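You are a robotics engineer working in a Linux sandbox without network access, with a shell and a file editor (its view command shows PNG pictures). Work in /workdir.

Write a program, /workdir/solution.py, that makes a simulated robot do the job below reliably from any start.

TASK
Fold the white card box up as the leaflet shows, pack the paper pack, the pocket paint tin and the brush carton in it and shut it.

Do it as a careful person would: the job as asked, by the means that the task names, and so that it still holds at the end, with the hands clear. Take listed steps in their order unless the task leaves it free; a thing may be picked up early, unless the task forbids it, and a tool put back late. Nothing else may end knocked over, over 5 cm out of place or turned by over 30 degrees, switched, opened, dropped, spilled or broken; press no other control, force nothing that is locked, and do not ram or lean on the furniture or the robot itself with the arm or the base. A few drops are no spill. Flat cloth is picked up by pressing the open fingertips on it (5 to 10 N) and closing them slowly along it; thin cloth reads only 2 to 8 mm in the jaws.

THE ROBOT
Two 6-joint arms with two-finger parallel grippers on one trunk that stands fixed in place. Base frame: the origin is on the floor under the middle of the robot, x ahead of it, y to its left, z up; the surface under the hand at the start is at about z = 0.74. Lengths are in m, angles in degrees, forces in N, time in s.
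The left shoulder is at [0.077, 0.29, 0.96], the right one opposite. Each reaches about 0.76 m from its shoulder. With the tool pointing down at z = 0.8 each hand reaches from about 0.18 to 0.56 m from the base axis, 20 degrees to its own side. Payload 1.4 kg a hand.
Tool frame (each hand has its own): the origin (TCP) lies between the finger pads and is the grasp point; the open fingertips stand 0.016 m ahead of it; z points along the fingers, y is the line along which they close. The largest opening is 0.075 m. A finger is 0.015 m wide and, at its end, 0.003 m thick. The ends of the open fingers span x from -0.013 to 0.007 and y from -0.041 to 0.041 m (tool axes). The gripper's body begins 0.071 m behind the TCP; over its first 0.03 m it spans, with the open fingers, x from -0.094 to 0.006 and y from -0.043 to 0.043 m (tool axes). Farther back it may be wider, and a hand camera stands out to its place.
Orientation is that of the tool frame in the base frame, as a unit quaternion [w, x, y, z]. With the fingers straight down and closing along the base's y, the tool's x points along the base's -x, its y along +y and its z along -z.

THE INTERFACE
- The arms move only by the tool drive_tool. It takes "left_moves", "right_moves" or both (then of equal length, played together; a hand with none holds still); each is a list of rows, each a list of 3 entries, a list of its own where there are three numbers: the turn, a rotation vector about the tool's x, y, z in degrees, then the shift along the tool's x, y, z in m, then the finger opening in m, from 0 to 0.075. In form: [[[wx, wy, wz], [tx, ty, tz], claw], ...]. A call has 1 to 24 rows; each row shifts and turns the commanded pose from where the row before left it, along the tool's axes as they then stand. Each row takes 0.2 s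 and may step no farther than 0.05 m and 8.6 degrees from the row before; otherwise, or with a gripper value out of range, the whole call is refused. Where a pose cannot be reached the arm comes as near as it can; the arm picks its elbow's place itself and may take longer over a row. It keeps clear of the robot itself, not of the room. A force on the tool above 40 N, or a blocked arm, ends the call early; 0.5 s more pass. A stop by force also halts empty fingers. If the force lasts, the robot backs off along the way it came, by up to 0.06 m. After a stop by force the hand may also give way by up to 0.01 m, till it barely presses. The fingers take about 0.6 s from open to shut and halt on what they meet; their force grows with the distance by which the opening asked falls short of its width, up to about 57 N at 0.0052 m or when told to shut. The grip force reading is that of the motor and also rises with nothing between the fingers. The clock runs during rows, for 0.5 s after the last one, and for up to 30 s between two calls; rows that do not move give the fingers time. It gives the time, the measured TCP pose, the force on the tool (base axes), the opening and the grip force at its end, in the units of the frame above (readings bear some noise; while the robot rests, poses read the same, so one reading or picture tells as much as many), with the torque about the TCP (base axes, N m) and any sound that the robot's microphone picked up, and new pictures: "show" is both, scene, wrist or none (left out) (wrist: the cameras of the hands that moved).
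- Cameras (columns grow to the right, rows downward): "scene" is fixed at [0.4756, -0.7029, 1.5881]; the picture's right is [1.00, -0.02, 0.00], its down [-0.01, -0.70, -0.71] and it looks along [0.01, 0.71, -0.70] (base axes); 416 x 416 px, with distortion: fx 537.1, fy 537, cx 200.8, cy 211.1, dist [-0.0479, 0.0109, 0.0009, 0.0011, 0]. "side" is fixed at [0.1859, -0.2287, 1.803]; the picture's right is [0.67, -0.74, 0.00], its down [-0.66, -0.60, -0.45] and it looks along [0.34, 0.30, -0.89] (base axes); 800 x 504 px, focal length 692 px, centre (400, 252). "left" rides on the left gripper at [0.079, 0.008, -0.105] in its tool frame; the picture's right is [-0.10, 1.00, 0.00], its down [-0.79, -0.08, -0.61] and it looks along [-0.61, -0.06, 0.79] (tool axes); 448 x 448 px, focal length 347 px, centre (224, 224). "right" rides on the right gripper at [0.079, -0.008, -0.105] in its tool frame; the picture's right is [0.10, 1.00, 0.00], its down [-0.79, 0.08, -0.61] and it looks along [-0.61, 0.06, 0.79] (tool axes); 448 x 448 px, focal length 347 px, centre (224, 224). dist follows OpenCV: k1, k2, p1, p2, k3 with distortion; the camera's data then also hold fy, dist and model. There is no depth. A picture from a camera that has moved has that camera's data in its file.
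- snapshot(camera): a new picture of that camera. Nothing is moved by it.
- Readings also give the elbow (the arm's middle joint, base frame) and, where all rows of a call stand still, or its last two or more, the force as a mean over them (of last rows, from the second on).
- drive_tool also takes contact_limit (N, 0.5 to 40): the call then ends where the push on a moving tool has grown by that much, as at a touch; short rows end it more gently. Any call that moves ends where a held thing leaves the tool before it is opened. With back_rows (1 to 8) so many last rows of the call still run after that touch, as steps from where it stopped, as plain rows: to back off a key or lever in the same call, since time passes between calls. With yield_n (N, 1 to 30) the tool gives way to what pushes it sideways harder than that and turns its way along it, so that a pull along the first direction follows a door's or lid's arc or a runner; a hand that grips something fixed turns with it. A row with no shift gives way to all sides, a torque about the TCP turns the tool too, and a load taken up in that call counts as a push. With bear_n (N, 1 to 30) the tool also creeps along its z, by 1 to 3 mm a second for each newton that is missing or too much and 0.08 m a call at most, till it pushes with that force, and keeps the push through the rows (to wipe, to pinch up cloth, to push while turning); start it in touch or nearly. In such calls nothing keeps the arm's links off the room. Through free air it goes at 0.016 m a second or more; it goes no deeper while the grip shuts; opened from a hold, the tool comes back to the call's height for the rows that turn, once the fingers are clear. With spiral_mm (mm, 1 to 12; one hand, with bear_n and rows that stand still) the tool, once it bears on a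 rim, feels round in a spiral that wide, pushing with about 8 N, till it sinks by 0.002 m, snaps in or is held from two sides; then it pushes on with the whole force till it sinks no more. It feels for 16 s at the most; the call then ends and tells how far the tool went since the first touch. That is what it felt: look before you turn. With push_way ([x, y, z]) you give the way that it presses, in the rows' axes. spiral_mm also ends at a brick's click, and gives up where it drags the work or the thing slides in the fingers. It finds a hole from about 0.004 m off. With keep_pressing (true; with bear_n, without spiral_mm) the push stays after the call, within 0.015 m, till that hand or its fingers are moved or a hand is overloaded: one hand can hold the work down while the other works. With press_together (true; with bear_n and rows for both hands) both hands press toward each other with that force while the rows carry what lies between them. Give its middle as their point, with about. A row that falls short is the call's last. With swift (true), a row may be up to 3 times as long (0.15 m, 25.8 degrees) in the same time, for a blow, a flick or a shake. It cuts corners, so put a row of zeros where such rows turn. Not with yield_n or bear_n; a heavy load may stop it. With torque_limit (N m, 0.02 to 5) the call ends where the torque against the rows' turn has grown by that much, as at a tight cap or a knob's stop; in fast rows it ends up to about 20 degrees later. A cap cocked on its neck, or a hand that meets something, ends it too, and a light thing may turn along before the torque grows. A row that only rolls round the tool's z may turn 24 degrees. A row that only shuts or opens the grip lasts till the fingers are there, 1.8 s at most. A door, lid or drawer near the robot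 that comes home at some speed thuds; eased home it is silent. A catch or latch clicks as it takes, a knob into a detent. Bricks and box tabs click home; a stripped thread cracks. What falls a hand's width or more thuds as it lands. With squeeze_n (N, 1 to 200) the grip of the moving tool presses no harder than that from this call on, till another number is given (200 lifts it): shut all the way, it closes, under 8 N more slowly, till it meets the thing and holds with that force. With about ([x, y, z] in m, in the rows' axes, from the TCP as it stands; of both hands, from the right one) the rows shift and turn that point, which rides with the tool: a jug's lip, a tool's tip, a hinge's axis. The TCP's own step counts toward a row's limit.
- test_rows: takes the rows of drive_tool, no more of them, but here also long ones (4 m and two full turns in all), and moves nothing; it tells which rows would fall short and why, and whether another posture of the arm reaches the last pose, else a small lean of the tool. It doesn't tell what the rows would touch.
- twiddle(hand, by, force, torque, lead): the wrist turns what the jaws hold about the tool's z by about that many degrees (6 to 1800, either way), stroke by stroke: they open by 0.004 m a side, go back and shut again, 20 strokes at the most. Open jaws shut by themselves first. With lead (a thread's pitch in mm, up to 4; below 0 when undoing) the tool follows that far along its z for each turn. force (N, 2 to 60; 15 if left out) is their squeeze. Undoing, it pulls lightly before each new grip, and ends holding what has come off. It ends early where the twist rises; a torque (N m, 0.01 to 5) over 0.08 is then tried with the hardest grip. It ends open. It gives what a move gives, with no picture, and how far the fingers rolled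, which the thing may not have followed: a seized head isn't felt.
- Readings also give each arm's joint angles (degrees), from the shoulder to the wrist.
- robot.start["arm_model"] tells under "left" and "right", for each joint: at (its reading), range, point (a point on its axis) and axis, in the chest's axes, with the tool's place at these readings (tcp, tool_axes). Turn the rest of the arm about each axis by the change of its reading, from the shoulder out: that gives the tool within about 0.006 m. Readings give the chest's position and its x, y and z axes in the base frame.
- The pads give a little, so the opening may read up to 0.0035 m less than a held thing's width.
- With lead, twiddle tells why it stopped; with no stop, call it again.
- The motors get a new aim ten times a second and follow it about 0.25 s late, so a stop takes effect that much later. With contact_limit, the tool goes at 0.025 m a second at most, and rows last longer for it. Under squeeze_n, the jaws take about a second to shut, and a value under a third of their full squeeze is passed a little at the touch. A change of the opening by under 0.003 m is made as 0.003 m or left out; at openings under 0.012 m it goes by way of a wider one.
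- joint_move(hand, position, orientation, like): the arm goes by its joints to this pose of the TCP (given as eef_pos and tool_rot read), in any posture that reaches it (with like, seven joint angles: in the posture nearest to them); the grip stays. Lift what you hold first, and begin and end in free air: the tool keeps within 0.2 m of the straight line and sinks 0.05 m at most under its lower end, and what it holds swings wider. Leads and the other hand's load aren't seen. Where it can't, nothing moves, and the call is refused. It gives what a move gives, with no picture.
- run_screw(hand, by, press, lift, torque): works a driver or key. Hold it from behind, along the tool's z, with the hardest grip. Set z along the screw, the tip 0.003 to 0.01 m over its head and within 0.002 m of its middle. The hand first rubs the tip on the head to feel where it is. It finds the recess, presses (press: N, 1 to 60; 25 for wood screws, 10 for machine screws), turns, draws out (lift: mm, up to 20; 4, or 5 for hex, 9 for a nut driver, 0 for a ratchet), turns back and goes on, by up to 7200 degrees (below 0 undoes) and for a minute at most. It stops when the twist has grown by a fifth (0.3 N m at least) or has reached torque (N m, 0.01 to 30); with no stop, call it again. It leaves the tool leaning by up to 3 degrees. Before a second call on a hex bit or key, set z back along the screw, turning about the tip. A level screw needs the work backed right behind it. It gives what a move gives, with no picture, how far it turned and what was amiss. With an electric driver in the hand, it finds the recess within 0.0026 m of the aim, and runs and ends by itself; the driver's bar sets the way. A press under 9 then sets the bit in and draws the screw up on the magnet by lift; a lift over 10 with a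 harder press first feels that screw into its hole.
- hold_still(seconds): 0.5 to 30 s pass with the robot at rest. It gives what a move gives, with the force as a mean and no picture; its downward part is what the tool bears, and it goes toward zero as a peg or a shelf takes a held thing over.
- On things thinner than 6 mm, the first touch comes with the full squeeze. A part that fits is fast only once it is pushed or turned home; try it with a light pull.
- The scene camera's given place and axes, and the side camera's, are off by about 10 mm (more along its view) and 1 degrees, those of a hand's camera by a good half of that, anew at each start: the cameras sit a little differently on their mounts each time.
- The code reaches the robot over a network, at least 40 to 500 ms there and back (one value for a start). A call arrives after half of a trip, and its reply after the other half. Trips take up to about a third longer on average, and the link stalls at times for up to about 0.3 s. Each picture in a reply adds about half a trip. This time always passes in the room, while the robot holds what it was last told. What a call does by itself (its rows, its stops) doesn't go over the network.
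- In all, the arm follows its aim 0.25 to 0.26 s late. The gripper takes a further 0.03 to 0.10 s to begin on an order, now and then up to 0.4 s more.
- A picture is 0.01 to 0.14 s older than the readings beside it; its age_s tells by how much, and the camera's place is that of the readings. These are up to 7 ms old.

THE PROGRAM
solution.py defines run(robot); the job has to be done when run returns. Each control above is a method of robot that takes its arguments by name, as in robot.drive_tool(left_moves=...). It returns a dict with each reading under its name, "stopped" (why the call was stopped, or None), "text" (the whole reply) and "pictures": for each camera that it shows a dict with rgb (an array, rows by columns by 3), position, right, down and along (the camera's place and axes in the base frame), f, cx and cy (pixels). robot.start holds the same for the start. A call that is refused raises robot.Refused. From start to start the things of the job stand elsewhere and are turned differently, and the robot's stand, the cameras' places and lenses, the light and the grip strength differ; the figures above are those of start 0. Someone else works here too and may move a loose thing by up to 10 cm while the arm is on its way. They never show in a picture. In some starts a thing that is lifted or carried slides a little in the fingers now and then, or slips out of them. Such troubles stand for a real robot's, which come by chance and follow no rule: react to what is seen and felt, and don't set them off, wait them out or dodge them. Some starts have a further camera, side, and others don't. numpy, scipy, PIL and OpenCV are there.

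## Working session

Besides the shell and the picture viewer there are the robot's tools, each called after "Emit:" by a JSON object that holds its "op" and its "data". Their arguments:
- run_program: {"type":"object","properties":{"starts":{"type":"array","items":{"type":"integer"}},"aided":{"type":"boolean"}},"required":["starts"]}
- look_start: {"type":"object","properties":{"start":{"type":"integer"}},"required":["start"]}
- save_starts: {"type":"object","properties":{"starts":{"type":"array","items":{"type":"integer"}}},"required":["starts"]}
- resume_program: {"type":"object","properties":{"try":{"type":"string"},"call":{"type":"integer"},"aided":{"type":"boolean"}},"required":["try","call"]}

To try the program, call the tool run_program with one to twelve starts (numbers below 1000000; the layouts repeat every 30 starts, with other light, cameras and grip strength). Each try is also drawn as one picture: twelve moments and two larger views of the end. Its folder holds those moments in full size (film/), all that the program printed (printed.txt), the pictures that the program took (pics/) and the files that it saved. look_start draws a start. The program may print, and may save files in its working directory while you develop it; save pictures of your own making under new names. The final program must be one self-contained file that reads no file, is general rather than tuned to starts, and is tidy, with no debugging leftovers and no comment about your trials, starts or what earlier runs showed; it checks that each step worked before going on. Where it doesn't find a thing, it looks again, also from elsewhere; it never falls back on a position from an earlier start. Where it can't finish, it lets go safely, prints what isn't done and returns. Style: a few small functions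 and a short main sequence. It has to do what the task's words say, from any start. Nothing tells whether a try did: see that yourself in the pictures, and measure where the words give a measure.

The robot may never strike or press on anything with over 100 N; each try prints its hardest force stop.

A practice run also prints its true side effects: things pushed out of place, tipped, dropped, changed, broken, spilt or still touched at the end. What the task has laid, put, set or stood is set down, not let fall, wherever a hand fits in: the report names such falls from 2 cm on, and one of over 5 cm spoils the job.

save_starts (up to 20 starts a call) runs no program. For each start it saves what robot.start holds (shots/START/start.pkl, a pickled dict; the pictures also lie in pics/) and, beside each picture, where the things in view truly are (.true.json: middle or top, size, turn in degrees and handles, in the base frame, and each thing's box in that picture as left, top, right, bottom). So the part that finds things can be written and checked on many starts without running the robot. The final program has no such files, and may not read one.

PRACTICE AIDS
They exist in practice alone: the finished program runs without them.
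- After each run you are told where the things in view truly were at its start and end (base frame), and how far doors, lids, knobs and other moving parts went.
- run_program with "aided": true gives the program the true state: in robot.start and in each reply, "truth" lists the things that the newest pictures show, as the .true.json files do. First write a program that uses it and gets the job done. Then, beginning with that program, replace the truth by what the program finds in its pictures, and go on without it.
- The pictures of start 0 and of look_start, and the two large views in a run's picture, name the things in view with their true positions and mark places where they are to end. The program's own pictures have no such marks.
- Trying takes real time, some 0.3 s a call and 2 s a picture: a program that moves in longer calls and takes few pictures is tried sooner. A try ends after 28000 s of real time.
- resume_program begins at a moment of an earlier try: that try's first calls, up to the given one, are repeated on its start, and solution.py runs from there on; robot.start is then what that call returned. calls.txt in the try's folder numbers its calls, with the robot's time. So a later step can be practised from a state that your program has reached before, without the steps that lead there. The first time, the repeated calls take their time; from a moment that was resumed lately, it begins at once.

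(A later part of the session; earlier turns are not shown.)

View /tmp/b.png

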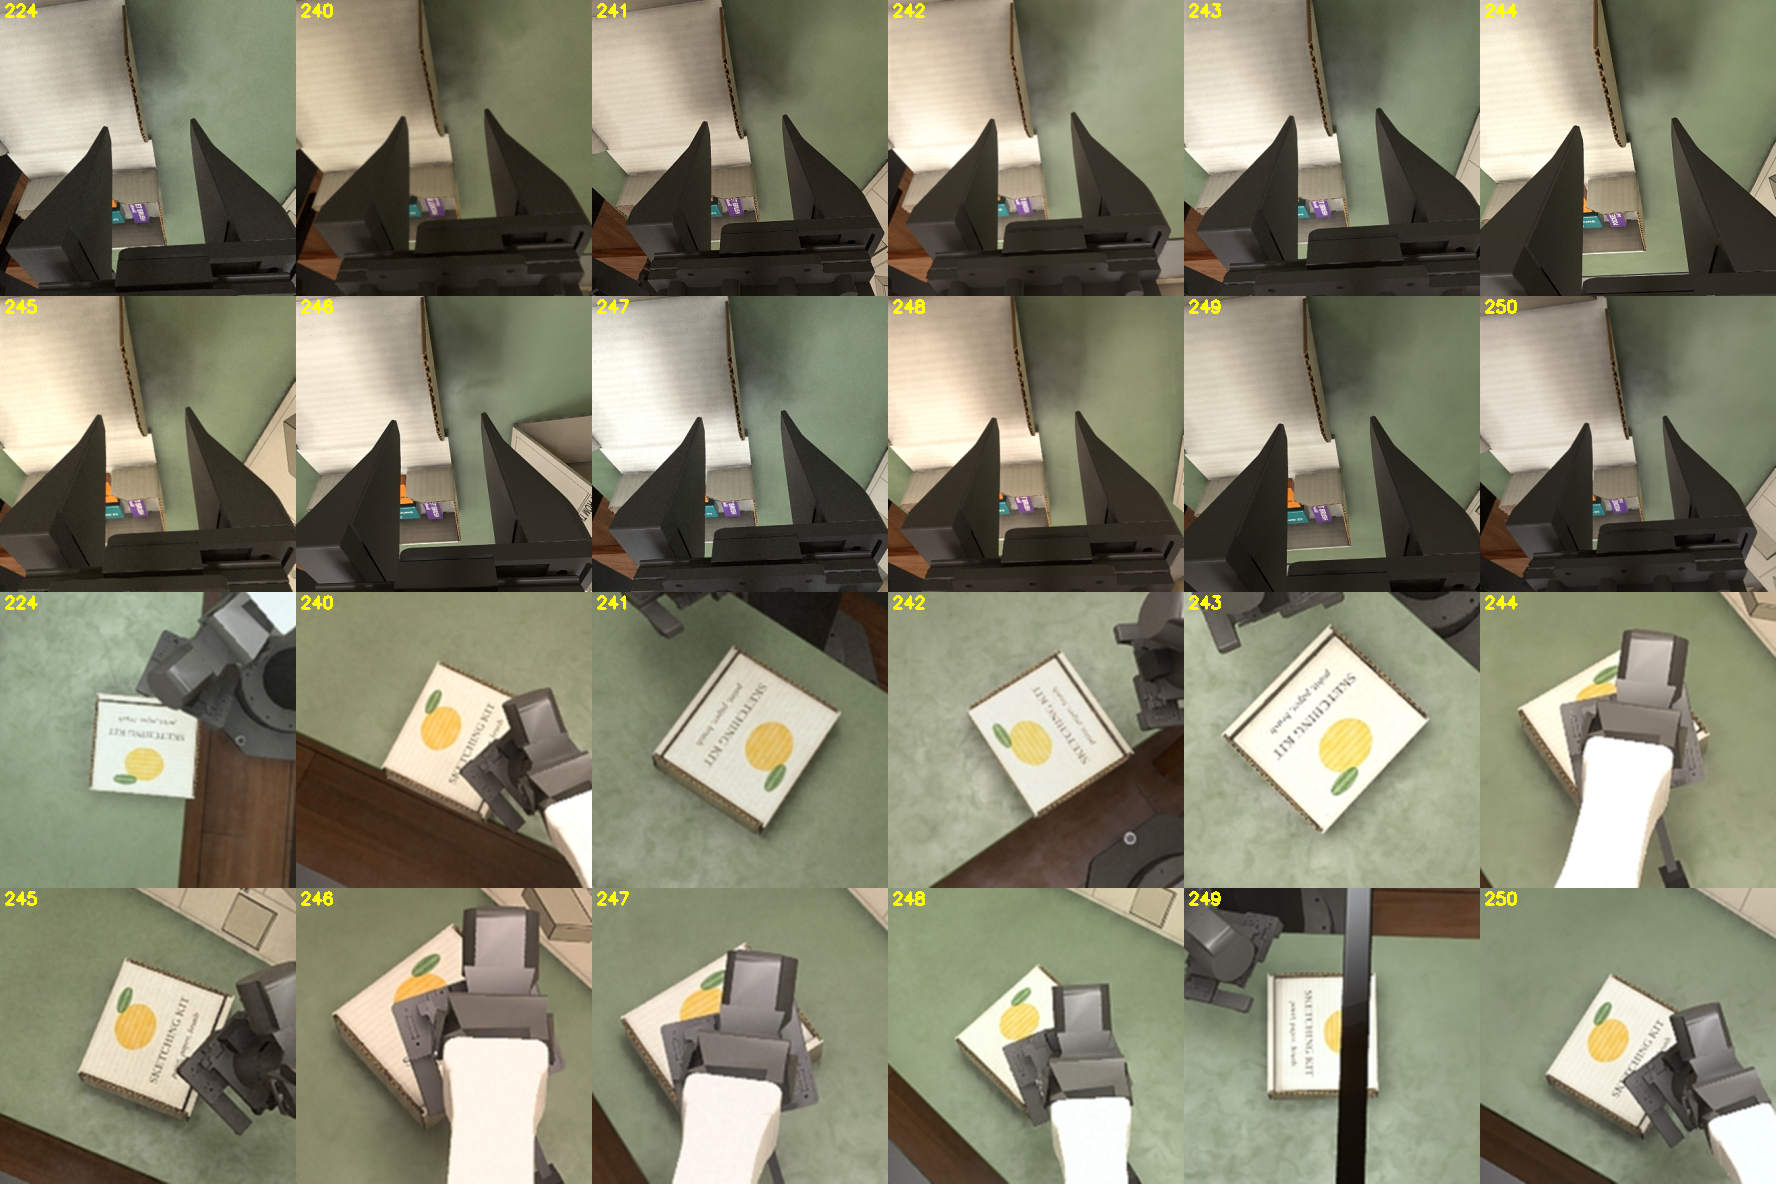

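Emit:
{"op": "run_program", "data": {"starts": [251,252,253,255,256,257,258,259,260,261,262,263], "aided": false}}

```text
start 251: the program ran to its end; ended at 1345 s after 612 calls; force stops 0; side effects: none; picture: runs/121_start251/film.png
truly, at the start (base frame, m): white card box middle [0.421, 0.152, 0.741], turned -10.0 degrees; paper pack middle [0.46, -0.205, 0.748], turned 109.0 degrees; white card box inside top [0.421, 0.154, 0.743], turned -10.0 degrees; pocket paint tin middle [0.306, -0.154, 0.749], turned -74.0 degrees; brush carton middle [0.62, -0.094, 0.748], turned 22.0 degrees; white card box left front ear middle [0.294, 0.07, 0.741], turned to -0.0 degrees (shut 90.0, open 0.0); white card box left side middle [0.311, 0.171, 0.741], turned to 0.0 degrees (shut 90.0, open 0.0); white card box front wall middle [0.404, 0.052, 0.741], turned to -0.0 degrees (shut 90.0, open 0.0); white card box wall top middle [0.399, 0.024, 0.741], turned to -0.0 degrees (shut 90.0, open 0.0); white card box inner wall middle [0.395, -0.004, 0.741], turned to 0.0 degrees (shut 90.0, open 0.0); white card box left back ear middle [0.328, 0.271, 0.741], turned to 0.0 degrees (shut 90.0, open 0.0); white card box back wall middle [0.438, 0.253, 0.741], turned to -0.0 degrees (shut 90.0, open 0.0); white card box right front ear middle [0.514, 0.033, 0.741], turned to -0.0 degrees (shut 90.0, open 0.0); white card box right side middle [0.531, 0.134, 0.741], turned to 0.0 degrees (shut 90.0, open 0.0); white card box left lid wing middle [0.355, 0.368, 0.741], turned to 0.0 degrees (shut 90.0, open 0.0); white card box right back ear middle [0.548, 0.234, 0.741], turned to 0.0 degrees (shut 90.0, open 0.0)
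truly, at the end (base frame, m): white card box middle [0.402, 0.162, 0.741], turned 1.0 degrees; paper pack middle [0.379, 0.196, 0.751], turned -179.0 degrees; white card box inside top [0.402, 0.164, 0.743], turned 1.0 degrees; pocket paint tin middle [0.376, 0.136, 0.752], turned -180.0 degrees; brush carton middle [0.454, 0.164, 0.751], turned -90.0 degrees; white card box left back ear middle [0.343, 0.234, 0.767], turned to 90.5 degrees (shut 90.0, open 0.0); brass thumb nut middle [0.319, 0.71, 0.746], turned -90.0 degrees; white page block middle [0.484, 0.616, 0.801], turned 0.0 degrees; white card box back wall middle [0.401, 0.239, 0.767], turned to 88.2 degrees (shut 90.0, open 0.0); blue divider middle [0.49, 0.661, 0.801], turned 0.0 degrees; white card box left side middle [0.316, 0.161, 0.767], turned to 89.7 degrees (shut 90.0, open 0.0); brown page block middle [0.484, 0.704, 0.801], turned 0.0 degrees; slotted block middle [0.484, 0.66, 0.753], turned -90.0 degrees; white card box right back ear middle [0.46, 0.236, 0.767], turned to 89.8 degrees (shut 90.0, open 0.0); white card box lid middle [0.402, 0.168, 0.788], turned to 94.4 degrees (shut 90.0, open 0.0)
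truly, parts that move: white card box left front ear turns from 90 (shut) to 0 (open) degrees: -0 at the start, -8.5 to 154 on the way, 89.6 at the end; white card box left side turns from 90 (shut) to 0 (open) degrees: 0 at the start, 0 to 138.7 on the way, 89.7 at the end; white card box front wall turns from 90 (shut) to 0 (open) degrees: -0 at the start, -2.5 to 91.3 on the way, 89.6 at the end; white card box wall top turns from 90 (shut) to 0 (open) degrees: -0 at the start, -0.1 to 83.7 on the way, 77.4 at the end; white card box inner wall turns from 90 (shut) to 0 (open) degrees: 0 at the start, 0 to 123.8 on the way, 101.6 at the end; white card box left back ear turns from 90 (shut) to 0 (open) degrees: 0 at the start, -8.5 to 159.9 on the way, 90.5 at the end; white card box back wall turns from 90 (shut) to 0 (open) degrees: -0 at the start, -1.3 to 90.6 on the way, 88.2 at the end; white card box right front ear turns from 90 (shut) to 0 (open) degrees: -0 at the start, -9.8 to 158.8 on the way, 89.6 at the end
The box is folded, packed and shut.

start 252: the program ran to its end; ended at 1162 s after 606 calls; force stops 0; side effects: none; picture: runs/121_start252/film.png
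truly, at the start (base frame, m): white card box middle [0.342, 0.115, 0.741], turned -3.0 degrees; paper pack middle [0.318, -0.156, 0.748], turned 8.0 degrees; white card box inside top [0.342, 0.117, 0.743], turned -3.0 degrees; pocket paint tin middle [0.545, -0.07, 0.749], turned -37.0 degrees; brush carton middle [0.427, -0.21, 0.748], turned 120.0 degrees; white card box inner wall middle [0.334, -0.043, 0.741], turned to -0.0 degrees (shut 90.0, open 0.0); white card box wall top middle [0.336, -0.015, 0.741], turned to -0.0 degrees (shut 90.0, open 0.0); white card box left side middle [0.231, 0.121, 0.741], turned to 0.0 degrees (shut 90.0, open 0.0); white card box left front ear middle [0.226, 0.018, 0.741], turned to -0.0 degrees (shut 90.0, open 0.0); white card box front wall middle [0.337, 0.013, 0.741], turned to -0.0 degrees (shut 90.0, open 0.0); white card box right front ear middle [0.448, 0.007, 0.741], turned to -0.0 degrees (shut 90.0, open 0.0); white card box left back ear middle [0.236, 0.222, 0.741], turned to 0.0 degrees (shut 90.0, open 0.0); white card box back wall middle [0.347, 0.217, 0.741], turned to -0.0 degrees (shut 90.0, open 0.0); white card box right side middle [0.454, 0.109, 0.741], turned to 0.0 degrees (shut 90.0, open 0.0); white card box left lid wing middle [0.251, 0.321, 0.741], turned to 0.0 degrees (shut 90.0, open 0.0); white card box right back ear middle [0.458, 0.211, 0.741], turned to 0.0 degrees (shut 90.0, open 0.0)
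truly, at the end (base frame, m): white card box middle [0.413, 0.157, 0.741], turned 1.0 degrees; paper pack middle [0.389, 0.192, 0.751], turned 1.0 degrees; pocket paint tin middle [0.391, 0.13, 0.752], turned 0.0 degrees; brush carton middle [0.462, 0.152, 0.751], turned 90.0 degrees; brass thumb nut middle [0.269, 0.65, 0.746], turned -90.0 degrees; white page block middle [0.434, 0.616, 0.801], turned 0.0 degrees; brass thumb nut middle [0.269, 0.71, 0.746], turned -90.0 degrees; blue divider middle [0.44, 0.661, 0.801], turned 0.0 degrees; white card box left back ear middle [0.353, 0.23, 0.767], turned to 89.6 degrees (shut 90.0, open 0.0); brown page block middle [0.434, 0.704, 0.801], turned 0.0 degrees; slotted block middle [0.434, 0.66, 0.753], turned -90.0 degrees; white card box back wall middle [0.412, 0.235, 0.767], turned to 87.5 degrees (shut 90.0, open 0.0); white card box left lid wing middle [0.331, 0.16, 0.773], turned to 88.7 degrees (shut 90.0, open 0.0); white card box left side middle [0.326, 0.156, 0.767], turned to 89.5 degrees (shut 90.0, open 0.0); white card box lid middle [0.413, 0.164, 0.792], turned to 92.4 degrees (shut 90.0, open 0.0); white card box right back ear middle [0.471, 0.231, 0.767], turned to 89.7 degrees (shut 90.0, open 0.0)
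truly, parts that move: white card box inner wall turns from 90 (shut) to 0 (open) degrees: -0 at the start, -0 to 123.8 on the way, 96.4 at the end; white card box wall top turns from 90 (shut) to 0 (open) degrees: -0 at the start, -0 to 88.4 on the way, 82.7 at the end; white card box left side turns from 90 (shut) to 0 (open) degrees: 0 at the start, 0 to 134.9 on the way, 89.5 at the end; white card box left front ear turns from 90 (shut) to 0 (open) degrees: -0 at the start, -1.3 to 153.7 on the way, 89.6 at the end; white card box front wall turns from 90 (shut) to 0 (open) degrees: -0 at the start, -2.4 to 91.1 on the way, 89.5 at the end; white card box right front ear turns from 90 (shut) to 0 (open) degrees: -0 at the start, -11.3 to 156 on the way, 89.6 at the end; white card box left back ear turns from 90 (shut) to 0 (open) degrees: 0 at the start, -1.3 to 160.3 on the way, 89.6 at the end; white card box back wall turns from 90 (shut) to 0 (open) degrees: -0 at the start, -1.3 to 90.5 on the way, 87.5 at the end
The box is folded, packed and shut.

start 253: the program ran to its end; ended at 1193 s after 629 calls; force stops 0; side effects: none; picture: runs/121_start253/film.png
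truly, at the start (base frame, m): white card box middle [0.427, 0.237, 0.741], turned -1.0 degrees; paper pack middle [0.522, -0.031, 0.748], turned 60.0 degrees; white card box inside top [0.427, 0.239, 0.743], turned -1.0 degrees; pocket paint tin middle [0.375, -0.078, 0.749], turned -45.0 degrees; brush carton middle [0.656, -0.029, 0.748], turned 82.0 degrees; white card box left front ear middle [0.314, 0.136, 0.741], turned to -0.0 degrees (shut 90.0, open 0.0); white card box left side middle [0.315, 0.239, 0.741], turned to 0.0 degrees (shut 90.0, open 0.0); white card box front wall middle [0.426, 0.136, 0.741], turned to -0.0 degrees (shut 90.0, open 0.0); white card box wall top middle [0.425, 0.107, 0.741], turned to -0.0 degrees (shut 90.0, open 0.0); white card box left back ear middle [0.316, 0.34, 0.741], turned to 0.0 degrees (shut 90.0, open 0.0); white card box inner wall middle [0.425, 0.079, 0.741], turned to -0.0 degrees (shut 90.0, open 0.0); white card box back wall middle [0.428, 0.339, 0.741], turned to -0.0 degrees (shut 90.0, open 0.0); white card box right front ear middle [0.537, 0.134, 0.741], turned to -0.0 degrees (shut 90.0, open 0.0); white card box right side middle [0.538, 0.236, 0.741], turned to 0.0 degrees (shut 90.0, open 0.0); white card box left lid wing middle [0.327, 0.44, 0.741], turned to 0.0 degrees (shut 90.0, open 0.0); white card box lid middle [0.429, 0.436, 0.741], turned to 0.0 degrees (shut 90.0, open 0.0)
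truly, at the end (base frame, m): white card box middle [0.407, 0.157, 0.741], turned -1.0 degrees; pocket paint tin middle [0.383, 0.128, 0.752], turned -1.0 degrees; brush carton middle [0.455, 0.155, 0.751], turned -90.0 degrees; white card box left back ear middle [0.35, 0.232, 0.767], turned to 89.6 degrees (shut 90.0, open 0.0); white card box back wall middle [0.408, 0.234, 0.767], turned to 89.9 degrees (shut 90.0, open 0.0); white card box left lid wing middle [0.324, 0.161, 0.769], turned to 87.9 degrees (shut 90.0, open 0.0); brass thumb nut middle [0.369, 0.75, 0.746], turned -90.0 degrees; white card box left side middle [0.32, 0.159, 0.767], turned to 89.5 degrees (shut 90.0, open 0.0); white card box right back ear middle [0.467, 0.23, 0.767], turned to 89.8 degrees (shut 90.0, open 0.0); white card box lid middle [0.407, 0.162, 0.788], turned to 92.8 degrees (shut 90.0, open 0.0); brass thumb nut middle [0.369, 0.81, 0.746], turned -90.0 degrees; white page block middle [0.534, 0.716, 0.801], turned 0.0 degrees
truly, parts that move: white card box left front ear turns from 90 (shut) to 0 (open) degrees: -0 at the start, -9.2 to 153.8 on the way, 89.6 at the end; white card box left side turns from 90 (shut) to 0 (open) degrees: 0 at the start, 0 to 139 on the way, 89.5 at the end; white card box front wall turns from 90 (shut) to 0 (open) degrees: -0 at the start, -0.9 to 91 on the way, 89.5 at the end; white card box wall top turns from 90 (shut) to 0 (open) degrees: -0 at the start, -0.1 to 88.8 on the way, 83.9 at the end; white card box left back ear turns from 90 (shut) to 0 (open) degrees: 0 at the start, -9.2 to 159.7 on the way, 89.6 at the end; white card box inner wall turns from 90 (shut) to 0 (open) degrees: -0 at the start, -0 to 122.8 on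 the way, 95.2 at the end; white card box back wall turns from 90 (shut) to 0 (open) degrees: -0 at the start, -2 to 90.5 on the way, 89.9 at the end; white card box right front ear turns from 90 (shut) to 0 (open) degrees: -0 at the start, -10.5 to 155.1 on the way, 89.6 at the end
The box is folded, packed and shut.

start 255: the program ran to its end; ended at 1511 s after 852 calls; force stops 0; side effects: none; picture: runs/121_start255/film.png
truly, at the start (base frame, m): white card box middle [0.421, 0.216, 0.741], turned 12.0 degrees; paper pack middle [0.533, -0.023, 0.748], turned 111.0 degrees; white card box inside top [0.421, 0.218, 0.743], turned 12.0 degrees; pocket paint tin middle [0.349, -0.106, 0.749], turned 116.0 degrees; brush carton middle [0.568, -0.179, 0.748], turned -114.0 degrees; white card box left side middle [0.312, 0.193, 0.741], turned to 0.0 degrees (shut 90.0, open 0.0); white card box left back ear middle [0.291, 0.292, 0.741], turned to 0.0 degrees (shut 90.0, open 0.0); white card box back wall middle [0.4, 0.316, 0.741], turned to -0.0 degrees (shut 90.0, open 0.0); white card box left front ear middle [0.334, 0.093, 0.741], turned to -0.0 degrees (shut 90.0, open 0.0); white card box front wall middle [0.443, 0.117, 0.741], turned to -0.0 degrees (shut 90.0, open 0.0); white card box left lid wing middle [0.28, 0.392, 0.741], turned to 0.0 degrees (shut 90.0, open 0.0); white card box wall top middle [0.449, 0.089, 0.741], turned to -0.0 degrees (shut 90.0, open 0.0); white card box lid middle [0.379, 0.41, 0.741], turned to -0.0 degrees (shut 90.0, open 0.0); white card box right side middle [0.53, 0.24, 0.741], turned to 0.0 degrees (shut 90.0, open 0.0); white card box inner wall middle [0.455, 0.062, 0.741],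 turned to -0.0 degrees (shut 90.0, open 0.0); white card box right back ear middle [0.509, 0.339, 0.741], turned to 0.0 degrees (shut 90.0, open 0.0)
truly, at the end (base frame, m): white card box middle [0.399, 0.152, 0.741], turned 1.0 degrees; paper pack middle [0.374, 0.191, 0.751], turned 1.0 degrees; pocket paint tin middle [0.38, 0.125, 0.752], turned 2.0 degrees; brush carton middle [0.449, 0.155, 0.751], turned 91.0 degrees; white card box left back ear middle [0.339, 0.224, 0.767], turned to 89.7 degrees (shut 90.0, open 0.0); white card box back wall middle [0.398, 0.23, 0.767], turned to 87.5 degrees (shut 90.0, open 0.0); white card box left lid wing middle [0.316, 0.155, 0.772], turned to 87.9 degrees (shut 90.0, open 0.0); white card box left side middle [0.312, 0.151, 0.767], turned to 89.5 degrees (shut 90.0, open 0.0); brass thumb nut middle [0.369, 0.75, 0.746], turned -90.0 degrees; white card box right back ear middle [0.457, 0.226, 0.767], turned to 89.9 degrees (shut 90.0, open 0.0); white card box lid middle [0.399, 0.159, 0.791], turned to 93.1 degrees (shut 90.0, open 0.0); brass thumb nut middle [0.369, 0.81, 0.746], turned -90.0 degrees
truly, parts that move: white card box left side turns from 90 (shut) to 0 (open) degrees: 0 at the start, 0 to 138.2 on the way, 89.5 at the end; white card box left back ear turns from 90 (shut) to 0 (open) degrees: 0 at the start, -7.4 to 160.5 on the way, 89.7 at the end; white card box back wall turns from 90 (shut) to 0 (open) degrees: -0 at the start, -1.3 to 90.5 on the way, 87.5 at the end; white card box left front ear turns from 90 (shut) to 0 (open) degrees: -0 at the start, -7.4 to 154.2 on the way, 89.6 at the end; white card box front wall turns from 90 (shut) to 0 (open) degrees: -0 at the start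, -0.6 to 91.2 on the way, 89.7 at the end; white card box left lid wing turns from 90 (shut) to 0 (open) degrees: 0 at the start, 0 to 150.9 on the way, 87.9 at the end; white card box wall top turns from 90 (shut) to 0 (open) degrees: -0 at the start, -0.2 to 83.8 on the way, 74 at the end; white card box lid turns from 90 (shut) to 0 (open) degrees: -0 at the start, -1.8 to 93.1 on the way, 93.1 at the end
Trouble: the left wing does not stay up
Trouble: the left wing does not stay up
The box is folded, packed and shut.

start 256: the program ran to its end; ended at 1304 s after 681 calls; force stops 0; side effects: none; picture: runs/121_start256/film.png
truly, at the start (base frame, m): white card box middle [0.461, 0.295, 0.741], turned -6.0 degrees; paper pack middle [0.568, 0.052, 0.748], turned 112.0 degrees; white card box inside top [0.461, 0.297, 0.743], turned -6.0 degrees; pocket paint tin middle [0.41, -0.063, 0.749], turned 175.0 degrees; brush carton middle [0.525, -0.169, 0.748], turned -87.0 degrees; white card box left front ear middle [0.34, 0.204, 0.741], turned to -0.0 degrees (shut 90.0, open 0.0); white card box left side middle [0.35, 0.306, 0.741], turned to 0.0 degrees (shut 90.0, open 0.0); white card box wall top middle [0.448, 0.165, 0.741], turned to -0.0 degrees (shut 90.0, open 0.0); white card box front wall middle [0.451, 0.194, 0.741], turned to -0.0 degrees (shut 90.0, open 0.0); white card box inner wall middle [0.445, 0.138, 0.741], turned to 0.0 degrees (shut 90.0, open 0.0); white card box left back ear middle [0.36, 0.407, 0.741], turned to 0.0 degrees (shut 90.0, open 0.0); white card box back wall middle [0.471, 0.396, 0.741], turned to -0.0 degrees (shut 90.0, open 0.0); white card box right front ear middle [0.562,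 0.182, 0.741], turned to -0.0 degrees (shut 90.0, open 0.0); white card box right side middle [0.572, 0.284, 0.741], turned to 0.0 degrees (shut 90.0, open 0.0); white card box left lid wing middle [0.38, 0.505, 0.741], turned to 0.0 degrees (shut 90.0, open 0.0)
truly, at the end (base frame, m): white card box middle [0.422, 0.152, 0.741], turned 0.0 degrees; paper pack middle [0.396, 0.188, 0.751], turned 0.0 degrees; pocket paint tin middle [0.4, 0.128, 0.752], turned 180.0 degrees; brush carton middle [0.473, 0.156, 0.751], turned 90.0 degrees; white card box left back ear middle [0.363, 0.226, 0.767], turned to 89.6 degrees (shut 90.0, open 0.0); brass thumb nut middle [0.319, 0.75, 0.746], turned -90.0 degrees; white card box back wall middle [0.422, 0.23, 0.767], turned to 87.5 degrees (shut 90.0, open 0.0); white page block middle [0.484, 0.716, 0.801], turned 0.0 degrees; white card box left side middle [0.335, 0.152, 0.767], turned to 89.5 degrees (shut 90.0, open 0.0); white card box right back ear middle [0.481, 0.226, 0.767], turned to 89.6 degrees (shut 90.0, open 0.0); white card box lid middle [0.422, 0.16, 0.792], turned to 92.3 degrees (shut 90.0, open 0.0); brass thumb nut middle [0.319, 0.81, 0.746], turned -90.0 degrees; blue divider middle [0.49, 0.761, 0.801], turned 0.0 degrees
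truly, parts that move: white card box left front ear turns from 90 (shut) to 0 (open) degrees: -0 at the start, -2.9 to 153.5 on the way, 89.6 at the end; white card box left side turns from 90 (shut) to 0 (open) degrees: 0 at the start, 0 to 135.9 on the way, 89.5 at the end; white card box wall top turns from 90 (shut) to 0 (open) degrees: -0 at the start, -0.1 to 83.5 on the way, 77.6 at the end; white card box front wall turns from 90 (shut) to 0 (open) degrees: -0 at the start, -1.7 to 91.3 on the way, 89.6 at the end; white card box inner wall turns from 90 (shut) to 0 (open) degrees: 0 at the start, 0 to 123.7 on the way, 101.4 at the end; white card box left back ear turns from 90 (shut) to 0 (open) degrees: 0 at the start, -2.9 to 160.8 on the way, 89.6 at the end; white card box back wall turns from 90 (shut) to 0 (open) degrees: -0 at the start, -1.3 to 90.5 on the way, 87.5 at the end; white card box right front ear turns from 90 (shut) to 0 (open) degrees: -0 at the start, -10.6 to 154.4 on the way, 89.6 at the end
The box is folded, packed and shut.

start 257: the program ran to its end; ended at 1190 s after 637 calls; force stops 0; side effects: none; picture: runs/121_start257/film.png
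truly, at the start (base frame, m): white card box middle [0.52, 0.152, 0.741], turned 15.0 degrees; paper pack middle [0.694, -0.084, 0.748], turned -22.0 degrees; white card box inside top [0.52, 0.153, 0.743], turned 15.0 degrees; pocket paint tin middle [0.362, -0.04, 0.749], turned 110.0 degrees; brush carton middle [0.5, -0.109, 0.748], turned -145.0 degrees; white card box left side middle [0.412, 0.123, 0.741], turned to 0.0 degrees (shut 90.0, open 0.0); white card box left back ear middle [0.386, 0.221, 0.741], turned to 0.0 degrees (shut 90.0, open 0.0); white card box left front ear middle [0.439, 0.024, 0.741], turned to -0.0 degrees (shut 90.0, open 0.0); white card box left lid wing middle [0.37, 0.32, 0.741], turned to 0.0 degrees (shut 90.0, open 0.0); white card box back wall middle [0.494, 0.25, 0.741], turned to -0.0 degrees (shut 90.0, open 0.0); white card box front wall middle [0.546, 0.053, 0.741], turned to -0.0 degrees (shut 90.0, open 0.0); white card box wall top middle [0.554, 0.026, 0.741], turned to -0.0 degrees (shut 90.0, open 0.0); white card box lid middle [0.469, 0.343, 0.741], turned to 0.0 degrees (shut 90.0, open 0.0); white card box inner wall middle [0.561, -0.001, 0.741], turned to 0.0 degrees (shut 90.0, open 0.0); white card box right side middle [0.628, 0.181, 0.741], turned to 0.0 degrees (shut 90.0, open 0.0); white card box right back ear middle [0.602, 0.278, 0.741], turned to 0.0 degrees (shut 90.0, open 0.0)
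truly, at the end (base frame, m): white card box middle [0.413, 0.147, 0.741], turned -1.0 degrees; paper pack middle [0.388, 0.183, 0.751], turned -1.0 degrees; white card box inside top [0.413, 0.149, 0.743], turned -1.0 degrees; pocket paint tin middle [0.386, 0.123, 0.752], turned -1.0 degrees; brush carton middle [0.461, 0.151, 0.751], turned 89.0 degrees; white card box left back ear middle [0.355, 0.221, 0.767], turned to 90.3 degrees (shut 90.0, open 0.0); brass thumb nut middle [0.369, 0.7, 0.746], turned -90.0 degrees; white card box back wall middle [0.414, 0.225, 0.767], turned to 87.7 degrees (shut 90.0, open 0.0); white card box left lid wing middle [0.331, 0.153, 0.77], turned to 89.2 degrees (shut 90.0, open 0.0); white card box left side middle [0.326, 0.149, 0.767], turned to 89.7 degrees (shut 90.0, open 0.0); white page block middle [0.534, 0.666, 0.801], turned 0.0 degrees; white card box right back ear middle [0.472, 0.22, 0.767], turned to 90.3 degrees (shut 90.0, open 0.0); white card box lid middle [0.413, 0.154, 0.79], turned to 93.9 degrees (shut 90.0, open 0.0); blue divider middle [0.54, 0.711, 0.801], turned 0.0 degrees
truly, parts that move: white card box left side turns from 90 (shut) to 0 (open) degrees: 0 at the start, 0 to 134.2 on the way, 89.7 at the end; white card box left back ear turns from 90 (shut) to 0 (open) degrees: 0 at the start, -0.2 to 160.1 on the way, 90.3 at the end; white card box left front ear turns from 90 (shut) to 0 (open) degrees: -0 at the start, -0.7 to 153.6 on the way, 89.6 at the end; white card box left lid wing turns from 90 (shut) to 0 (open) degrees: 0 at the start, 0 to 154.4 on the way, 89.2 at the end; white card box back wall turns from 90 (shut) to 0 (open) degrees: -0 at the start, -1.3 to 90.5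 on the way, 87.7 at the end; white card box front wall turns from 90 (shut) to 0 (open) degrees: -0 at the start, -0.7 to 91.5 on the way, 89.5 at the end; white card box wall top turns from 90 (shut) to 0 (open) degrees: -0 at the start, -0.1 to 84.6 on the way, 79.1 at the end; white card box lid turns from 90 (shut) to 0 (open) degrees: 0 at the start, -0.9 to 95 on the way, 93.9 at the end
The box is folded, packed and shut.

start 258: the program ran to its end; ended at 1098 s after 600 calls; force stops 0; side effects: none; picture: runs/121_start258/film.png
truly, at the start (base frame, m): white card box middle [0.425, 0.081, 0.741], turned 0.0 degrees; paper pack middle [0.293, -0.107, 0.748], turned 147.0 degrees; white card box inside top [0.425, 0.083, 0.743], turned 0.0 degrees; pocket paint tin middle [0.311, -0.222, 0.749], turned -162.0 degrees; brush carton middle [0.585, -0.137, 0.748], turned -134.0 degrees; white card box inner wall middle [0.425, -0.077, 0.741], turned to -0.0 degrees (shut 90.0, open 0.0); white card box wall top middle [0.425, -0.049, 0.741], turned to -0.0 degrees (shut 90.0, open 0.0); white card box left front ear middle [0.313, -0.021, 0.741], turned to -0.0 degrees (shut 90.0, open 0.0); white card box front wall middle [0.425, -0.02, 0.741], turned to -0.0 degrees (shut 90.0, open 0.0); white card box left side middle [0.313, 0.081, 0.741], turned to 0.0 degrees (shut 90.0, open 0.0); white card box left back ear middle [0.313, 0.182, 0.741], turned to 0.0 degrees (shut 90.0, open 0.0); white card box right front ear middle [0.536, -0.021, 0.741], turned to -0.0 degrees (shut 90.0, open 0.0); white card box back wall middle [0.424, 0.183, 0.741], turned to -0.0 degrees (shut 90.0, open 0.0); white card box left lid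 wing middle [0.323, 0.283, 0.741], turned to 0.0 degrees (shut 90.0, open 0.0); white card box right side middle [0.536, 0.082, 0.741], turned to 0.0 degrees (shut 90.0, open 0.0); white card box lid middle [0.424, 0.28, 0.741], turned to 0.0 degrees (shut 90.0, open 0.0)
truly, at the end (base frame, m): white card box middle [0.418, 0.148, 0.741], turned 0.0 degrees; paper pack middle [0.398, 0.185, 0.751], turned 180.0 degrees; white card box inside top [0.418, 0.15, 0.743], turned 0.0 degrees; pocket paint tin middle [0.398, 0.123, 0.752], turned -179.0 degrees; brush carton middle [0.467, 0.144, 0.751], turned 90.0 degrees; white card box left back ear middle [0.358, 0.221, 0.767], turned to 89.9 degrees (shut 90.0, open 0.0); white page block middle [0.484, 0.666, 0.801], turned 0.0 degrees; white card box back wall middle [0.417, 0.226, 0.767], turned to 87.7 degrees (shut 90.0, open 0.0); blue divider middle [0.49, 0.711, 0.801], turned 0.0 degrees; white card box left lid wing middle [0.335, 0.153, 0.769], turned to 88.9 degrees (shut 90.0, open 0.0); white card box left side middle [0.331, 0.148, 0.767], turned to 89.7 degrees (shut 90.0, open 0.0); white card box right back ear middle [0.476, 0.222, 0.767], turned to 90.2 degrees (shut 90.0, open 0.0); slotted block middle [0.484, 0.71, 0.753], turned -90.0 degrees; white card box lid middle [0.418, 0.155, 0.788], turned to 94.9 degrees (shut 90.0, open 0.0)
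truly, parts that move: white card box inner wall turns from 90 (shut) to 0 (open) degrees: -0 at the start, -0 to 124 on the way, 102.1 at the end; white card box wall top turns from 90 (shut) to 0 (open) degrees: -0 at the start, -0.1 to 82.6 on the way, 76.8 at the end; white card box left front ear turns from 90 (shut) to 0 (open) degrees: -0 at the start, -1.5 to 154.1 on the way, 89.6 at the end; white card box front wall turns from 90 (shut) to 0 (open) degrees: -0 at the start, -2.4 to 90.7 on the way, 89.6 at the end; white card box left side turns from 90 (shut) to 0 (open) degrees: 0 at the start, 0 to 135 on the way, 89.7 at the end; white card box left back ear turns from 90 (shut) to 0 (open) degrees: 0 at the start, -1.5 to 160.4 on the way, 89.9 at the end; white card box right front ear turns from 90 (shut) to 0 (open) degrees: -0 at the start, -12.7 to 154.3 on the way, 89.6 at the end; white card box back wall turns from 90 (shut) to 0 (open) degrees: -0 at the start, -1.3 to 90.6 on the way, 87.7 at the end
The box is folded, packed and shut.

start 259: the program ran to its end; ended at 1232 s after 620 calls; force stops 0; side effects: none; picture: runs/121_start259/film.png
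truly, at the start (base frame, m): white card box middle [0.344, 0.161, 0.741], turned 6.0 degrees; paper pack middle [0.638, -0.14, 0.748], turned -94.0 degrees; white card box inside top [0.344, 0.163, 0.743], turned 6.0 degrees; pocket paint tin middle [0.47, -0.087, 0.749], turned -112.0 degrees; brush carton middle [0.314, -0.107, 0.748], turned 122.0 degrees; white card box right side middle [0.455, 0.173, 0.741], turned to -0.0 degrees (shut 90.0, open 0.0); white card box back wall middle [0.334, 0.263, 0.741], turned to -0.0 degrees (shut 90.0, open 0.0); white card box inner wall middle [0.361, 0.004, 0.741], turned to -0.0 degrees (shut 90.0, open 0.0); white card box front wall middle [0.355, 0.06, 0.741], turned to -0.0 degrees (shut 90.0, open 0.0); white card box left side middle [0.233, 0.15, 0.741], turned to -0.0 degrees (shut 90.0, open 0.0); white card box wall top middle [0.358, 0.032, 0.741], turned to -0.0 degrees (shut 90.0, open 0.0); white card box right back ear middle [0.445, 0.274, 0.741], turned to 0.0 degrees (shut 90.0, open 0.0); white card box right front ear middle [0.466, 0.071, 0.741], turned to -0.0 degrees (shut 90.0, open 0.0); white card box left front ear middle [0.244, 0.048, 0.741], turned to -0.0 degrees (shut 90.0, open 0.0); white card box left back ear middle [0.223, 0.25, 0.741], turned to 0.0 degrees (shut 90.0, open 0.0); white card box lid middle [0.324, 0.359, 0.741], turned to -0.0 degrees (shut 90.0, open 0.0)
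truly, at the end (base frame, m): white card box middle [0.416, 0.148, 0.741], turned 0.0 degrees; paper pack middle [0.39, 0.184, 0.751], turned 180.0 degrees; white card box inside top [0.416, 0.15, 0.743], turned 0.0 degrees; pocket paint tin middle [0.391, 0.123, 0.752], turned -179.0 degrees; brush carton middle [0.466, 0.15, 0.751], turned -89.0 degrees; brass thumb nut middle [0.319, 0.7, 0.746], turned -90.0 degrees; white card box left back ear middle [0.358, 0.221, 0.767], turned to 89.5 degrees (shut 90.0, open 0.0); white page block middle [0.484, 0.666, 0.801], turned 0.0 degrees; white card box back wall middle [0.416, 0.225, 0.767], turned to 88.4 degrees (shut 90.0, open 0.0); white card box left lid wing middle [0.334, 0.152, 0.769], turned to 89.8 degrees (shut 90.0, open 0.0); blue divider middle [0.49, 0.711, 0.801], turned 0.0 degrees; white card box left side middle [0.33, 0.148, 0.767], turned to 89.6 degrees (shut 90.0, open 0.0); white card box right back ear middle [0.475, 0.222, 0.767], turned to 89.5 degrees (shut 90.0, open 0.0); white card box lid middle [0.416, 0.154, 0.788], turned to 94.2 degrees (shut 90.0, open 0.0); slotted block middle [0.484, 0.71, 0.753], turned -90.0 degrees; brown page block middle [0.484, 0.754, 0.801], turned 0.0 degrees
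truly, parts that move: white card box right side turns from 90 (shut) to 0 (open) degrees: -0 at the start, -0 to 140.5 on the way, 89.6 at the end; white card box back wall turns from 90 (shut) to 0 (open) degrees: -0 at the start, -1.3 to 90.5 on the way, 88.4 at the end; white card box inner wall turns from 90 (shut) to 0 (open) degrees: -0 at the start, -0 to 124 on the way, 101.9 at the end; white card box front wall turns from 90 (shut) to 0 (open) degrees: -0 at the start, -3.8 to 91.2 on the way, 89.6 at the end; white card box left side turns from 90 (shut) to 0 (open) degrees: -0 at the start, -0 to 136.1 on the way, 89.6 at the end; white card box wall top turns from 90 (shut) to 0 (open) degrees: -0 at the start, -0.1 to 83.1 on the way, 77.1 at the end; white card box right back ear turns from 90 (shut) to 0 (open) degrees: 0 at the start, -12.3 to 162.4 on the way, 89.5 at the end; white card box right front ear turns from 90 (shut) to 0 (open) degrees: -0 at the start, -12.3 to 152.4 on the way, 89.6 at the end
The box is folded, packed and shut.

start 260: the program ran to its end; ended at 1246 s after 646 calls; force stops 0; side effects: none; picture: runs/121_start260/film.png
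truly, at the start (base frame, m): white card box middle [0.508, 0.093, 0.741], turned 24.0 degrees; paper pack middle [0.612, -0.276, 0.748], turned -148.0 degrees; white card box inside top [0.508, 0.094, 0.743], turned 24.0 degrees; pocket paint tin middle [0.476, -0.137, 0.749], turned 144.0 degrees; brush carton middle [0.649, -0.147, 0.748], turned 102.0 degrees; white card box left back ear middle [0.366, 0.14, 0.741], turned to 0.0 degrees (shut 90.0, open 0.0); white card box left side middle [0.406, 0.048, 0.741], turned to 0.0 degrees (shut 90.0, open 0.0); white card box left lid wing middle [0.335, 0.236, 0.741], turned to 0.0 degrees (shut 90.0, open 0.0); white card box back wall middle [0.467, 0.186, 0.741], turned to -0.0 degrees (shut 90.0, open 0.0); white card box left front ear middle [0.448, -0.046, 0.741], turned to -0.0 degrees (shut 90.0, open 0.0); white card box lid middle [0.429, 0.274, 0.741], turned to -0.0 degrees (shut 90.0, open 0.0); white card box front wall middle [0.549, -0.001, 0.741], turned to -0.0 degrees (shut 90.0, open 0.0); white card box wall top middle [0.561, -0.027, 0.741], turned to -0.0 degrees (shut 90.0, open 0.0); white card box lid flap middle [0.391, 0.358, 0.741], turned to 0.0 degrees (shut 90.0, open 0.0); white card box right back ear middle [0.57, 0.23, 0.741], turned to 0.0 degrees (shut 90.0, open 0.0); white card box inner wall middle [0.572, -0.052, 0.741], turned to -0.0 degrees (shut 90.0, open 0.0)
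truly, at the end (base frame, m): white card box middle [0.417, 0.146, 0.741], turned 2.0 degrees; paper pack middle [0.395, 0.179, 0.751], turned -178.0 degrees; pocket paint tin middle [0.395, 0.119, 0.752], turned -178.0 degrees; brush carton middle [0.466, 0.151, 0.751], turned -88.0 degrees; white card box left back ear middle [0.355, 0.218, 0.767], turned to 89.4 degrees (shut 90.0, open 0.0); white card box back wall middle [0.413, 0.224, 0.767], turned to 87.5 degrees (shut 90.0, open 0.0); white card box left lid wing middle [0.334, 0.148, 0.771], turned to 89.9 degrees (shut 90.0, open 0.0); white card box left side middle [0.33, 0.143, 0.767], turned to 89.5 degrees (shut 90.0, open 0.0); white card box right back ear middle [0.472, 0.222, 0.767], turned to 89.4 degrees (shut 90.0, open 0.0); white card box lid middle [0.416, 0.154, 0.79], turned to 93.7 degrees (shut 90.0, open 0.0)
truly, parts that move: white card box left back ear turns from 90 (shut) to 0 (open) degrees: 0 at the start, -0.5 to 160.8 on the way, 89.4 at the end; white card box left side turns from 90 (shut) to 0 (open) degrees: 0 at the start, 0 to 133 on the way, 89.5 at the end; white card box left lid wing turns from 90 (shut) to 0 (open) degrees: 0 at the start, 0 to 155 on the way, 89.9 at the end; white card box back wall turns from 90 (shut) to 0 (open) degrees: -0 at the start, -1.1 to 90.5 on the way, 87.5 at the end; white card box left front ear turns from 90 (shut) to 0 (open) degrees: -0 at the start, -1.2 to 154.1 on the way, 89.6 at the end; white card box lid turns from 90 (shut) to 0 (open) degrees: -0 at the start, -1 to 93.7 on the way, 93.7 at the end; white card box front wall turns from 90 (shut) to 0 (open) degrees: -0 at the start, -2 to 91.2 on the way, 89.6 at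 the end; white card box wall top turns from 90 (shut) to 0 (open) degrees: -0 at the start, -0.1 to 84.7 on the way, 78.3 at the end
The box is folded, packed and shut.

start 261: the program ran to its end; ended at 1298 s after 621 calls; force stops 0; side effects: none; picture: runs/121_start261/film.png
truly, at the start (base frame, m): white card box middle [0.487, 0.139, 0.741], turned -24.0 degrees; paper pack middle [0.445, -0.105, 0.748], turned -115.0 degrees; white card box inside top [0.488, 0.14, 0.743], turned -24.0 degrees; pocket paint tin middle [0.484, -0.224, 0.749], turned -152.0 degrees; brush carton middle [0.341, -0.138, 0.748], turned 56.0 degrees; white card box left front ear middle [0.344, 0.09, 0.741], turned to -0.0 degrees (shut 90.0, open 0.0); white card box left side middle [0.385, 0.184, 0.741], turned to 0.0 degrees (shut 90.0, open 0.0); white card box inner wall middle [0.423, -0.006, 0.741], turned to 0.0 degrees (shut 90.0, open 0.0); white card box front wall middle [0.446, 0.046, 0.741], turned to -0.0 degrees (shut 90.0, open 0.0); white card box left back ear middle [0.426, 0.276, 0.741], turned to 0.0 degrees (shut 90.0, open 0.0); white card box wall top middle [0.434, 0.02, 0.741], turned to -0.0 degrees (shut 90.0, open 0.0); white card box right front ear middle [0.548, 0.0, 0.741], turned to -0.0 degrees (shut 90.0, open 0.0); white card box back wall middle [0.528, 0.232, 0.741], turned to -0.0 degrees (shut 90.0, open 0.0); white card box left lid wing middle [0.476, 0.364, 0.741], turned to 0.0 degrees (shut 90.0, open 0.0); white card box right side middle [0.589, 0.094, 0.741], turned to 0.0 degrees (shut 90.0, open 0.0); white card box lid middle [0.567, 0.32, 0.741], turned to 0.0 degrees (shut 90.0, open 0.0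)
truly, at the end (base frame, m): white card box middle [0.402, 0.162, 0.741], turned 1.0 degrees; paper pack middle [0.377, 0.199, 0.751], turned -179.0 degrees; white card box inside top [0.402, 0.164, 0.743], turned 1.0 degrees; pocket paint tin middle [0.379, 0.137, 0.752], turned -179.0 degrees; brush carton middle [0.45, 0.17, 0.751], turned -89.0 degrees; brass thumb nut middle [0.369, 0.65, 0.746], turned -90.0 degrees; white card box left back ear middle [0.342, 0.234, 0.767], turned to 90.3 degrees (shut 90.0, open 0.0); brass thumb nut middle [0.369, 0.71, 0.746], turned -90.0 degrees; white card box back wall middle [0.401, 0.239, 0.767], turned to 87.7 degrees (shut 90.0, open 0.0); white card box left lid wing middle [0.319, 0.165, 0.77], turned to 89.0 degrees (shut 90.0, open 0.0); white card box left side middle [0.315, 0.161, 0.767], turned to 89.7 degrees (shut 90.0, open 0.0); white page block middle [0.534, 0.616, 0.801], turned 0.0 degrees; white card box right back ear middle [0.459, 0.236, 0.767], turned to 90.3 degrees (shut 90.0, open 0.0); white card box lid middle [0.402, 0.169, 0.789], turned to 94.1 degrees (shut 90.0, open 0.0); blue divider middle [0.54, 0.661, 0.801], turned 0.0 degrees; brown page block middle [0.534, 0.704, 0.801], turned 0.0 degrees
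truly, parts that move: white card box left front ear turns from 90 (shut) to 0 (open) degrees: -0 at the start, -1.1 to 153.6 on the way, 89.6 at the end; white card box left side turns from 90 (shut) to 0 (open) degrees: 0 at the start, 0 to 134.5 on the way, 89.7 at the end; white card box inner wall turns from 90 (shut) to 0 (open) degrees: 0 at the start, 0 to 123.1 on the way, 102.4 at the end; white card box front wall turns from 90 (shut) to 0 (open) degrees: -0 at the start, -1 to 92.3 on the way, 89.6 at the end; white card box left back ear turns from 90 (shut) to 0 (open) degrees: 0 at the start, -0.6 to 160.1 on the way, 90.3 at the end; white card box wall top turns from 90 (shut) to 0 (open) degrees: -0 at the start, -0.1 to 82.2 on the way, 76.6 at the end; white card box right front ear turns from 90 (shut) to 0 (open) degrees: -0 at the start, -13.3 to 152 on the way, 89.6 at the end; white card box back wall turns from 90 (shut) to 0 (open) degrees: -0 at the start, -1.7 to 90.5 on the way, 87.7 at the end
The box is folded, packed and shut.

start 262: the program ran to its end; ended at 1104 s after 617 calls; force stops 1, the hardest at 40 N; side effects: none; picture: runs/121_start262/film.png
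truly, at the start (base frame, m): white card box middle [0.505, 0.028, 0.741], turned 20.0 degrees; paper pack middle [0.567, -0.235, 0.748], turned -63.0 degrees; white card box inside top [0.504, 0.03, 0.743], turned 20.0 degrees; pocket paint tin middle [0.429, -0.227, 0.749], turned 159.0 degrees; brush carton middle [0.698, -0.277, 0.748], turned 180.0 degrees; white card box left back ear middle [0.366, 0.086, 0.741], turned to 0.0 degrees (shut 90.0, open 0.0); white card box left side middle [0.399, -0.009, 0.741], turned to 0.0 degrees (shut 90.0, open 0.0); white card box left lid wing middle [0.342, 0.184, 0.741], turned to 0.0 degrees (shut 90.0, open 0.0); white card box left front ear middle [0.434, -0.106, 0.741], turned to -0.0 degrees (shut 90.0, open 0.0); white card box back wall middle [0.47, 0.124, 0.741], turned to -0.0 degrees (shut 90.0, open 0.0); white card box lid middle [0.438, 0.215, 0.741], turned to 0.0 degrees (shut 90.0, open 0.0); white card box inner wall middle [0.558, -0.121, 0.741], turned to 0.0 degrees (shut 90.0, open 0.0); white card box lid flap middle [0.407, 0.301, 0.741], turned to 0.0 degrees (shut 90.0, open 0.0); white card box wall top middle [0.548, -0.095, 0.741], turned to -0.0 degrees (shut 90.0, open 0.0); white card box front wall middle [0.539, -0.068, 0.741], turned to -0.0 degrees (shut 90.0, open 0.0); white card box right back ear middle [0.576, 0.161, 0.741], turned to 0.0 degrees (shut 90.0, open 0.0)
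truly, at the end (base frame, m): white card box middle [0.414, 0.143, 0.741], turned -1.0 degrees; white card box inside top [0.414, 0.145, 0.743], turned -1.0 degrees; pocket paint tin middle [0.391, 0.119, 0.752], turned 179.0 degrees; brush carton middle [0.462, 0.139, 0.751], turned 89.0 degrees; white card box left back ear middle [0.356, 0.217, 0.767], turned to 90.1 degrees (shut 90.0, open 0.0); white card box back wall middle [0.415, 0.221, 0.767], turned to 87.5 degrees (shut 90.0, open 0.0); white card box left side middle [0.327, 0.144, 0.767], turned to 89.7 degrees (shut 90.0, open 0.0); white page block middle [0.584, 0.566, 0.801], turned 0.0 degrees; white card box right back ear middle [0.473, 0.216, 0.767], turned to 90.3 degrees (shut 90.0, open 0.0); white card box lid middle [0.414, 0.15, 0.792], turned to 92.3 degrees (shut 90.0, open 0.0); blue divider middle [0.59, 0.611, 0.801], turned 0.0 degrees
truly, parts that move: white card box left back ear turns from 90 (shut) to 0 (open) degrees: 0 at the start, -0.9 to 160.6 on the way, 90.1 at the end; white card box left side turns from 90 (shut) to 0 (open) degrees: 0 at the start, 0 to 134.7 on the way, 89.7 at the end; white card box left lid wing turns from 90 (shut) to 0 (open) degrees: 0 at the start, 0 to 151.2 on the way, 87.9 at the end; white card box left front ear turns from 90 (shut) to 0 (open) degrees: -0 at the start, -1 to 153.9 on the way, 89.6 at the end; white card box back wall turns from 90 (shut) to 0 (open) degrees: -0 at the start, -1.5 to 90.5 on the way, 87.5 at the end; white card box lid turns from 90 (shut) to 0 (open) degrees: 0 at the start, -1.5 to 95 on the way, 92.3 at the end; white card box inner wall turns from 90 (shut) to 0 (open) degrees: 0 at the start, 0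 to 122.8 on the way, 96.9 at the end; white card box lid flap turns from 90 (shut) to 0 (open) degrees: 0 at the start, 0 to 123 on the way, 87.4 at the end
The box is folded, packed and shut.

start 263: the program ran to its end; ended at 1226 s after 589 calls; force stops 0; side effects: none; picture: runs/121_start263/film.png
truly, at the start (base frame, m): white card box middle [0.468, 0.125, 0.741], turned -13.0 degrees; paper pack middle [0.417, -0.144, 0.748], turned -81.0 degrees; white card box inside top [0.469, 0.127, 0.743], turned -13.0 degrees; pocket paint tin middle [0.304, -0.169, 0.749], turned -117.0 degrees; brush carton middle [0.553, -0.114, 0.748], turned -78.0 degrees; white card box left side middle [0.359, 0.151, 0.741], turned to 0.0 degrees (shut 90.0, open 0.0); white card box left front ear middle [0.336, 0.051, 0.741], turned to -0.0 degrees (shut 90.0, open 0.0); white card box left back ear middle [0.382, 0.249, 0.741], turned to 0.0 degrees (shut 90.0, open 0.0); white card box inner wall middle [0.432, -0.029, 0.741], turned to -0.0 degrees (shut 90.0, open 0.0); white card box wall top middle [0.439, -0.001, 0.741], turned to -0.0 degrees (shut 90.0, open 0.0); white card box front wall middle [0.445, 0.026, 0.741], turned to -0.0 degrees (shut 90.0, open 0.0); white card box back wall middle [0.491, 0.225, 0.741], turned to -0.0 degrees (shut 90.0, open 0.0); white card box left lid wing middle [0.415, 0.345, 0.741], turned to 0.0 degrees (shut 90.0, open 0.0); white card box right front ear middle [0.554, 0.0, 0.741], turned to -0.0 degrees (shut 90.0, open 0.0); white card box lid middle [0.513, 0.319, 0.741], turned to 0.0 degrees (shut 90.0, open 0.0); white card box right side middle [0.577, 0.1, 0.741], turned to 0.0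 degrees (shut 90.0, open 0.0)
truly, at the end (base frame, m): white card box middle [0.395, 0.161, 0.741], turned 1.0 degrees; paper pack middle [0.369, 0.198, 0.751], turned -179.0 degrees; white card box inside top [0.395, 0.163, 0.743], turned 1.0 degrees; pocket paint tin middle [0.372, 0.137, 0.752], turned -179.0 degrees; brush carton middle [0.443, 0.167, 0.751], turned 90.0 degrees; brass thumb nut middle [0.319, 0.65, 0.746], turned -90.0 degrees; brass thumb nut middle [0.319, 0.71, 0.746], turned -90.0 degrees; white card box left back ear middle [0.336, 0.233, 0.767], turned to 90.8 degrees (shut 90.0, open 0.0); white page block middle [0.484, 0.616, 0.801], turned 0.0 degrees; white card box back wall middle [0.394, 0.239, 0.767], turned to 87.8 degrees (shut 90.0, open 0.0); blue divider middle [0.49, 0.661, 0.801], turned 0.0 degrees; white card box left lid wing middle [0.313, 0.165, 0.77], turned to 87.9 degrees (shut 90.0, open 0.0); white card box left side middle [0.309, 0.16, 0.767], turned to 89.7 degrees (shut 90.0, open 0.0); slotted block middle [0.484, 0.66, 0.753], turned -90.0 degrees; white card box right back ear middle [0.453, 0.235, 0.767], turned to 90.8 degrees (shut 90.0, open 0.0); white card box lid middle [0.395, 0.168, 0.789], turned to 94.4 degrees (shut 90.0, open 0.0)
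truly, parts that move: white card box left side turns from 90 (shut) to 0 (open) degrees: 0 at the start, 0 to 137.4 on the way, 89.7 at the end; white card box left front ear turns from 90 (shut) to 0 (open) degrees: -0 at the start, -5.9 to 154 on the way, 89.6 at the end; white card box left back ear turns from 90 (shut) to 0 (open) degrees: 0 at the start, -5.9 to 160.2 on the way, 90.8 at the end; white card box inner wall turns from 90 (shut) to 0 (open) degrees: -0 at the start, -0 to 123.1 on the way, 98.2 at the end; white card box wall top turns from 90 (shut) to 0 (open) degrees: -0 at the start, -0.1 to 86.2 on the way, 80.9 at the end; white card box front wall turns from 90 (shut) to 0 (open) degrees: -0 at the start, -1 to 91.7 on the way, 89.5 at the end; white card box back wall turns from 90 (shut) to 0 (open) degrees: -0 at the start, -1.7 to 90.5 on the way, 87.8 at the end; white card box left lid wing turns from 90 (shut) to 0 (open) degrees: 0 at the start, 0 to 147.2 on the way, 87.9 at the end
The box is folded, packed and shut.
```

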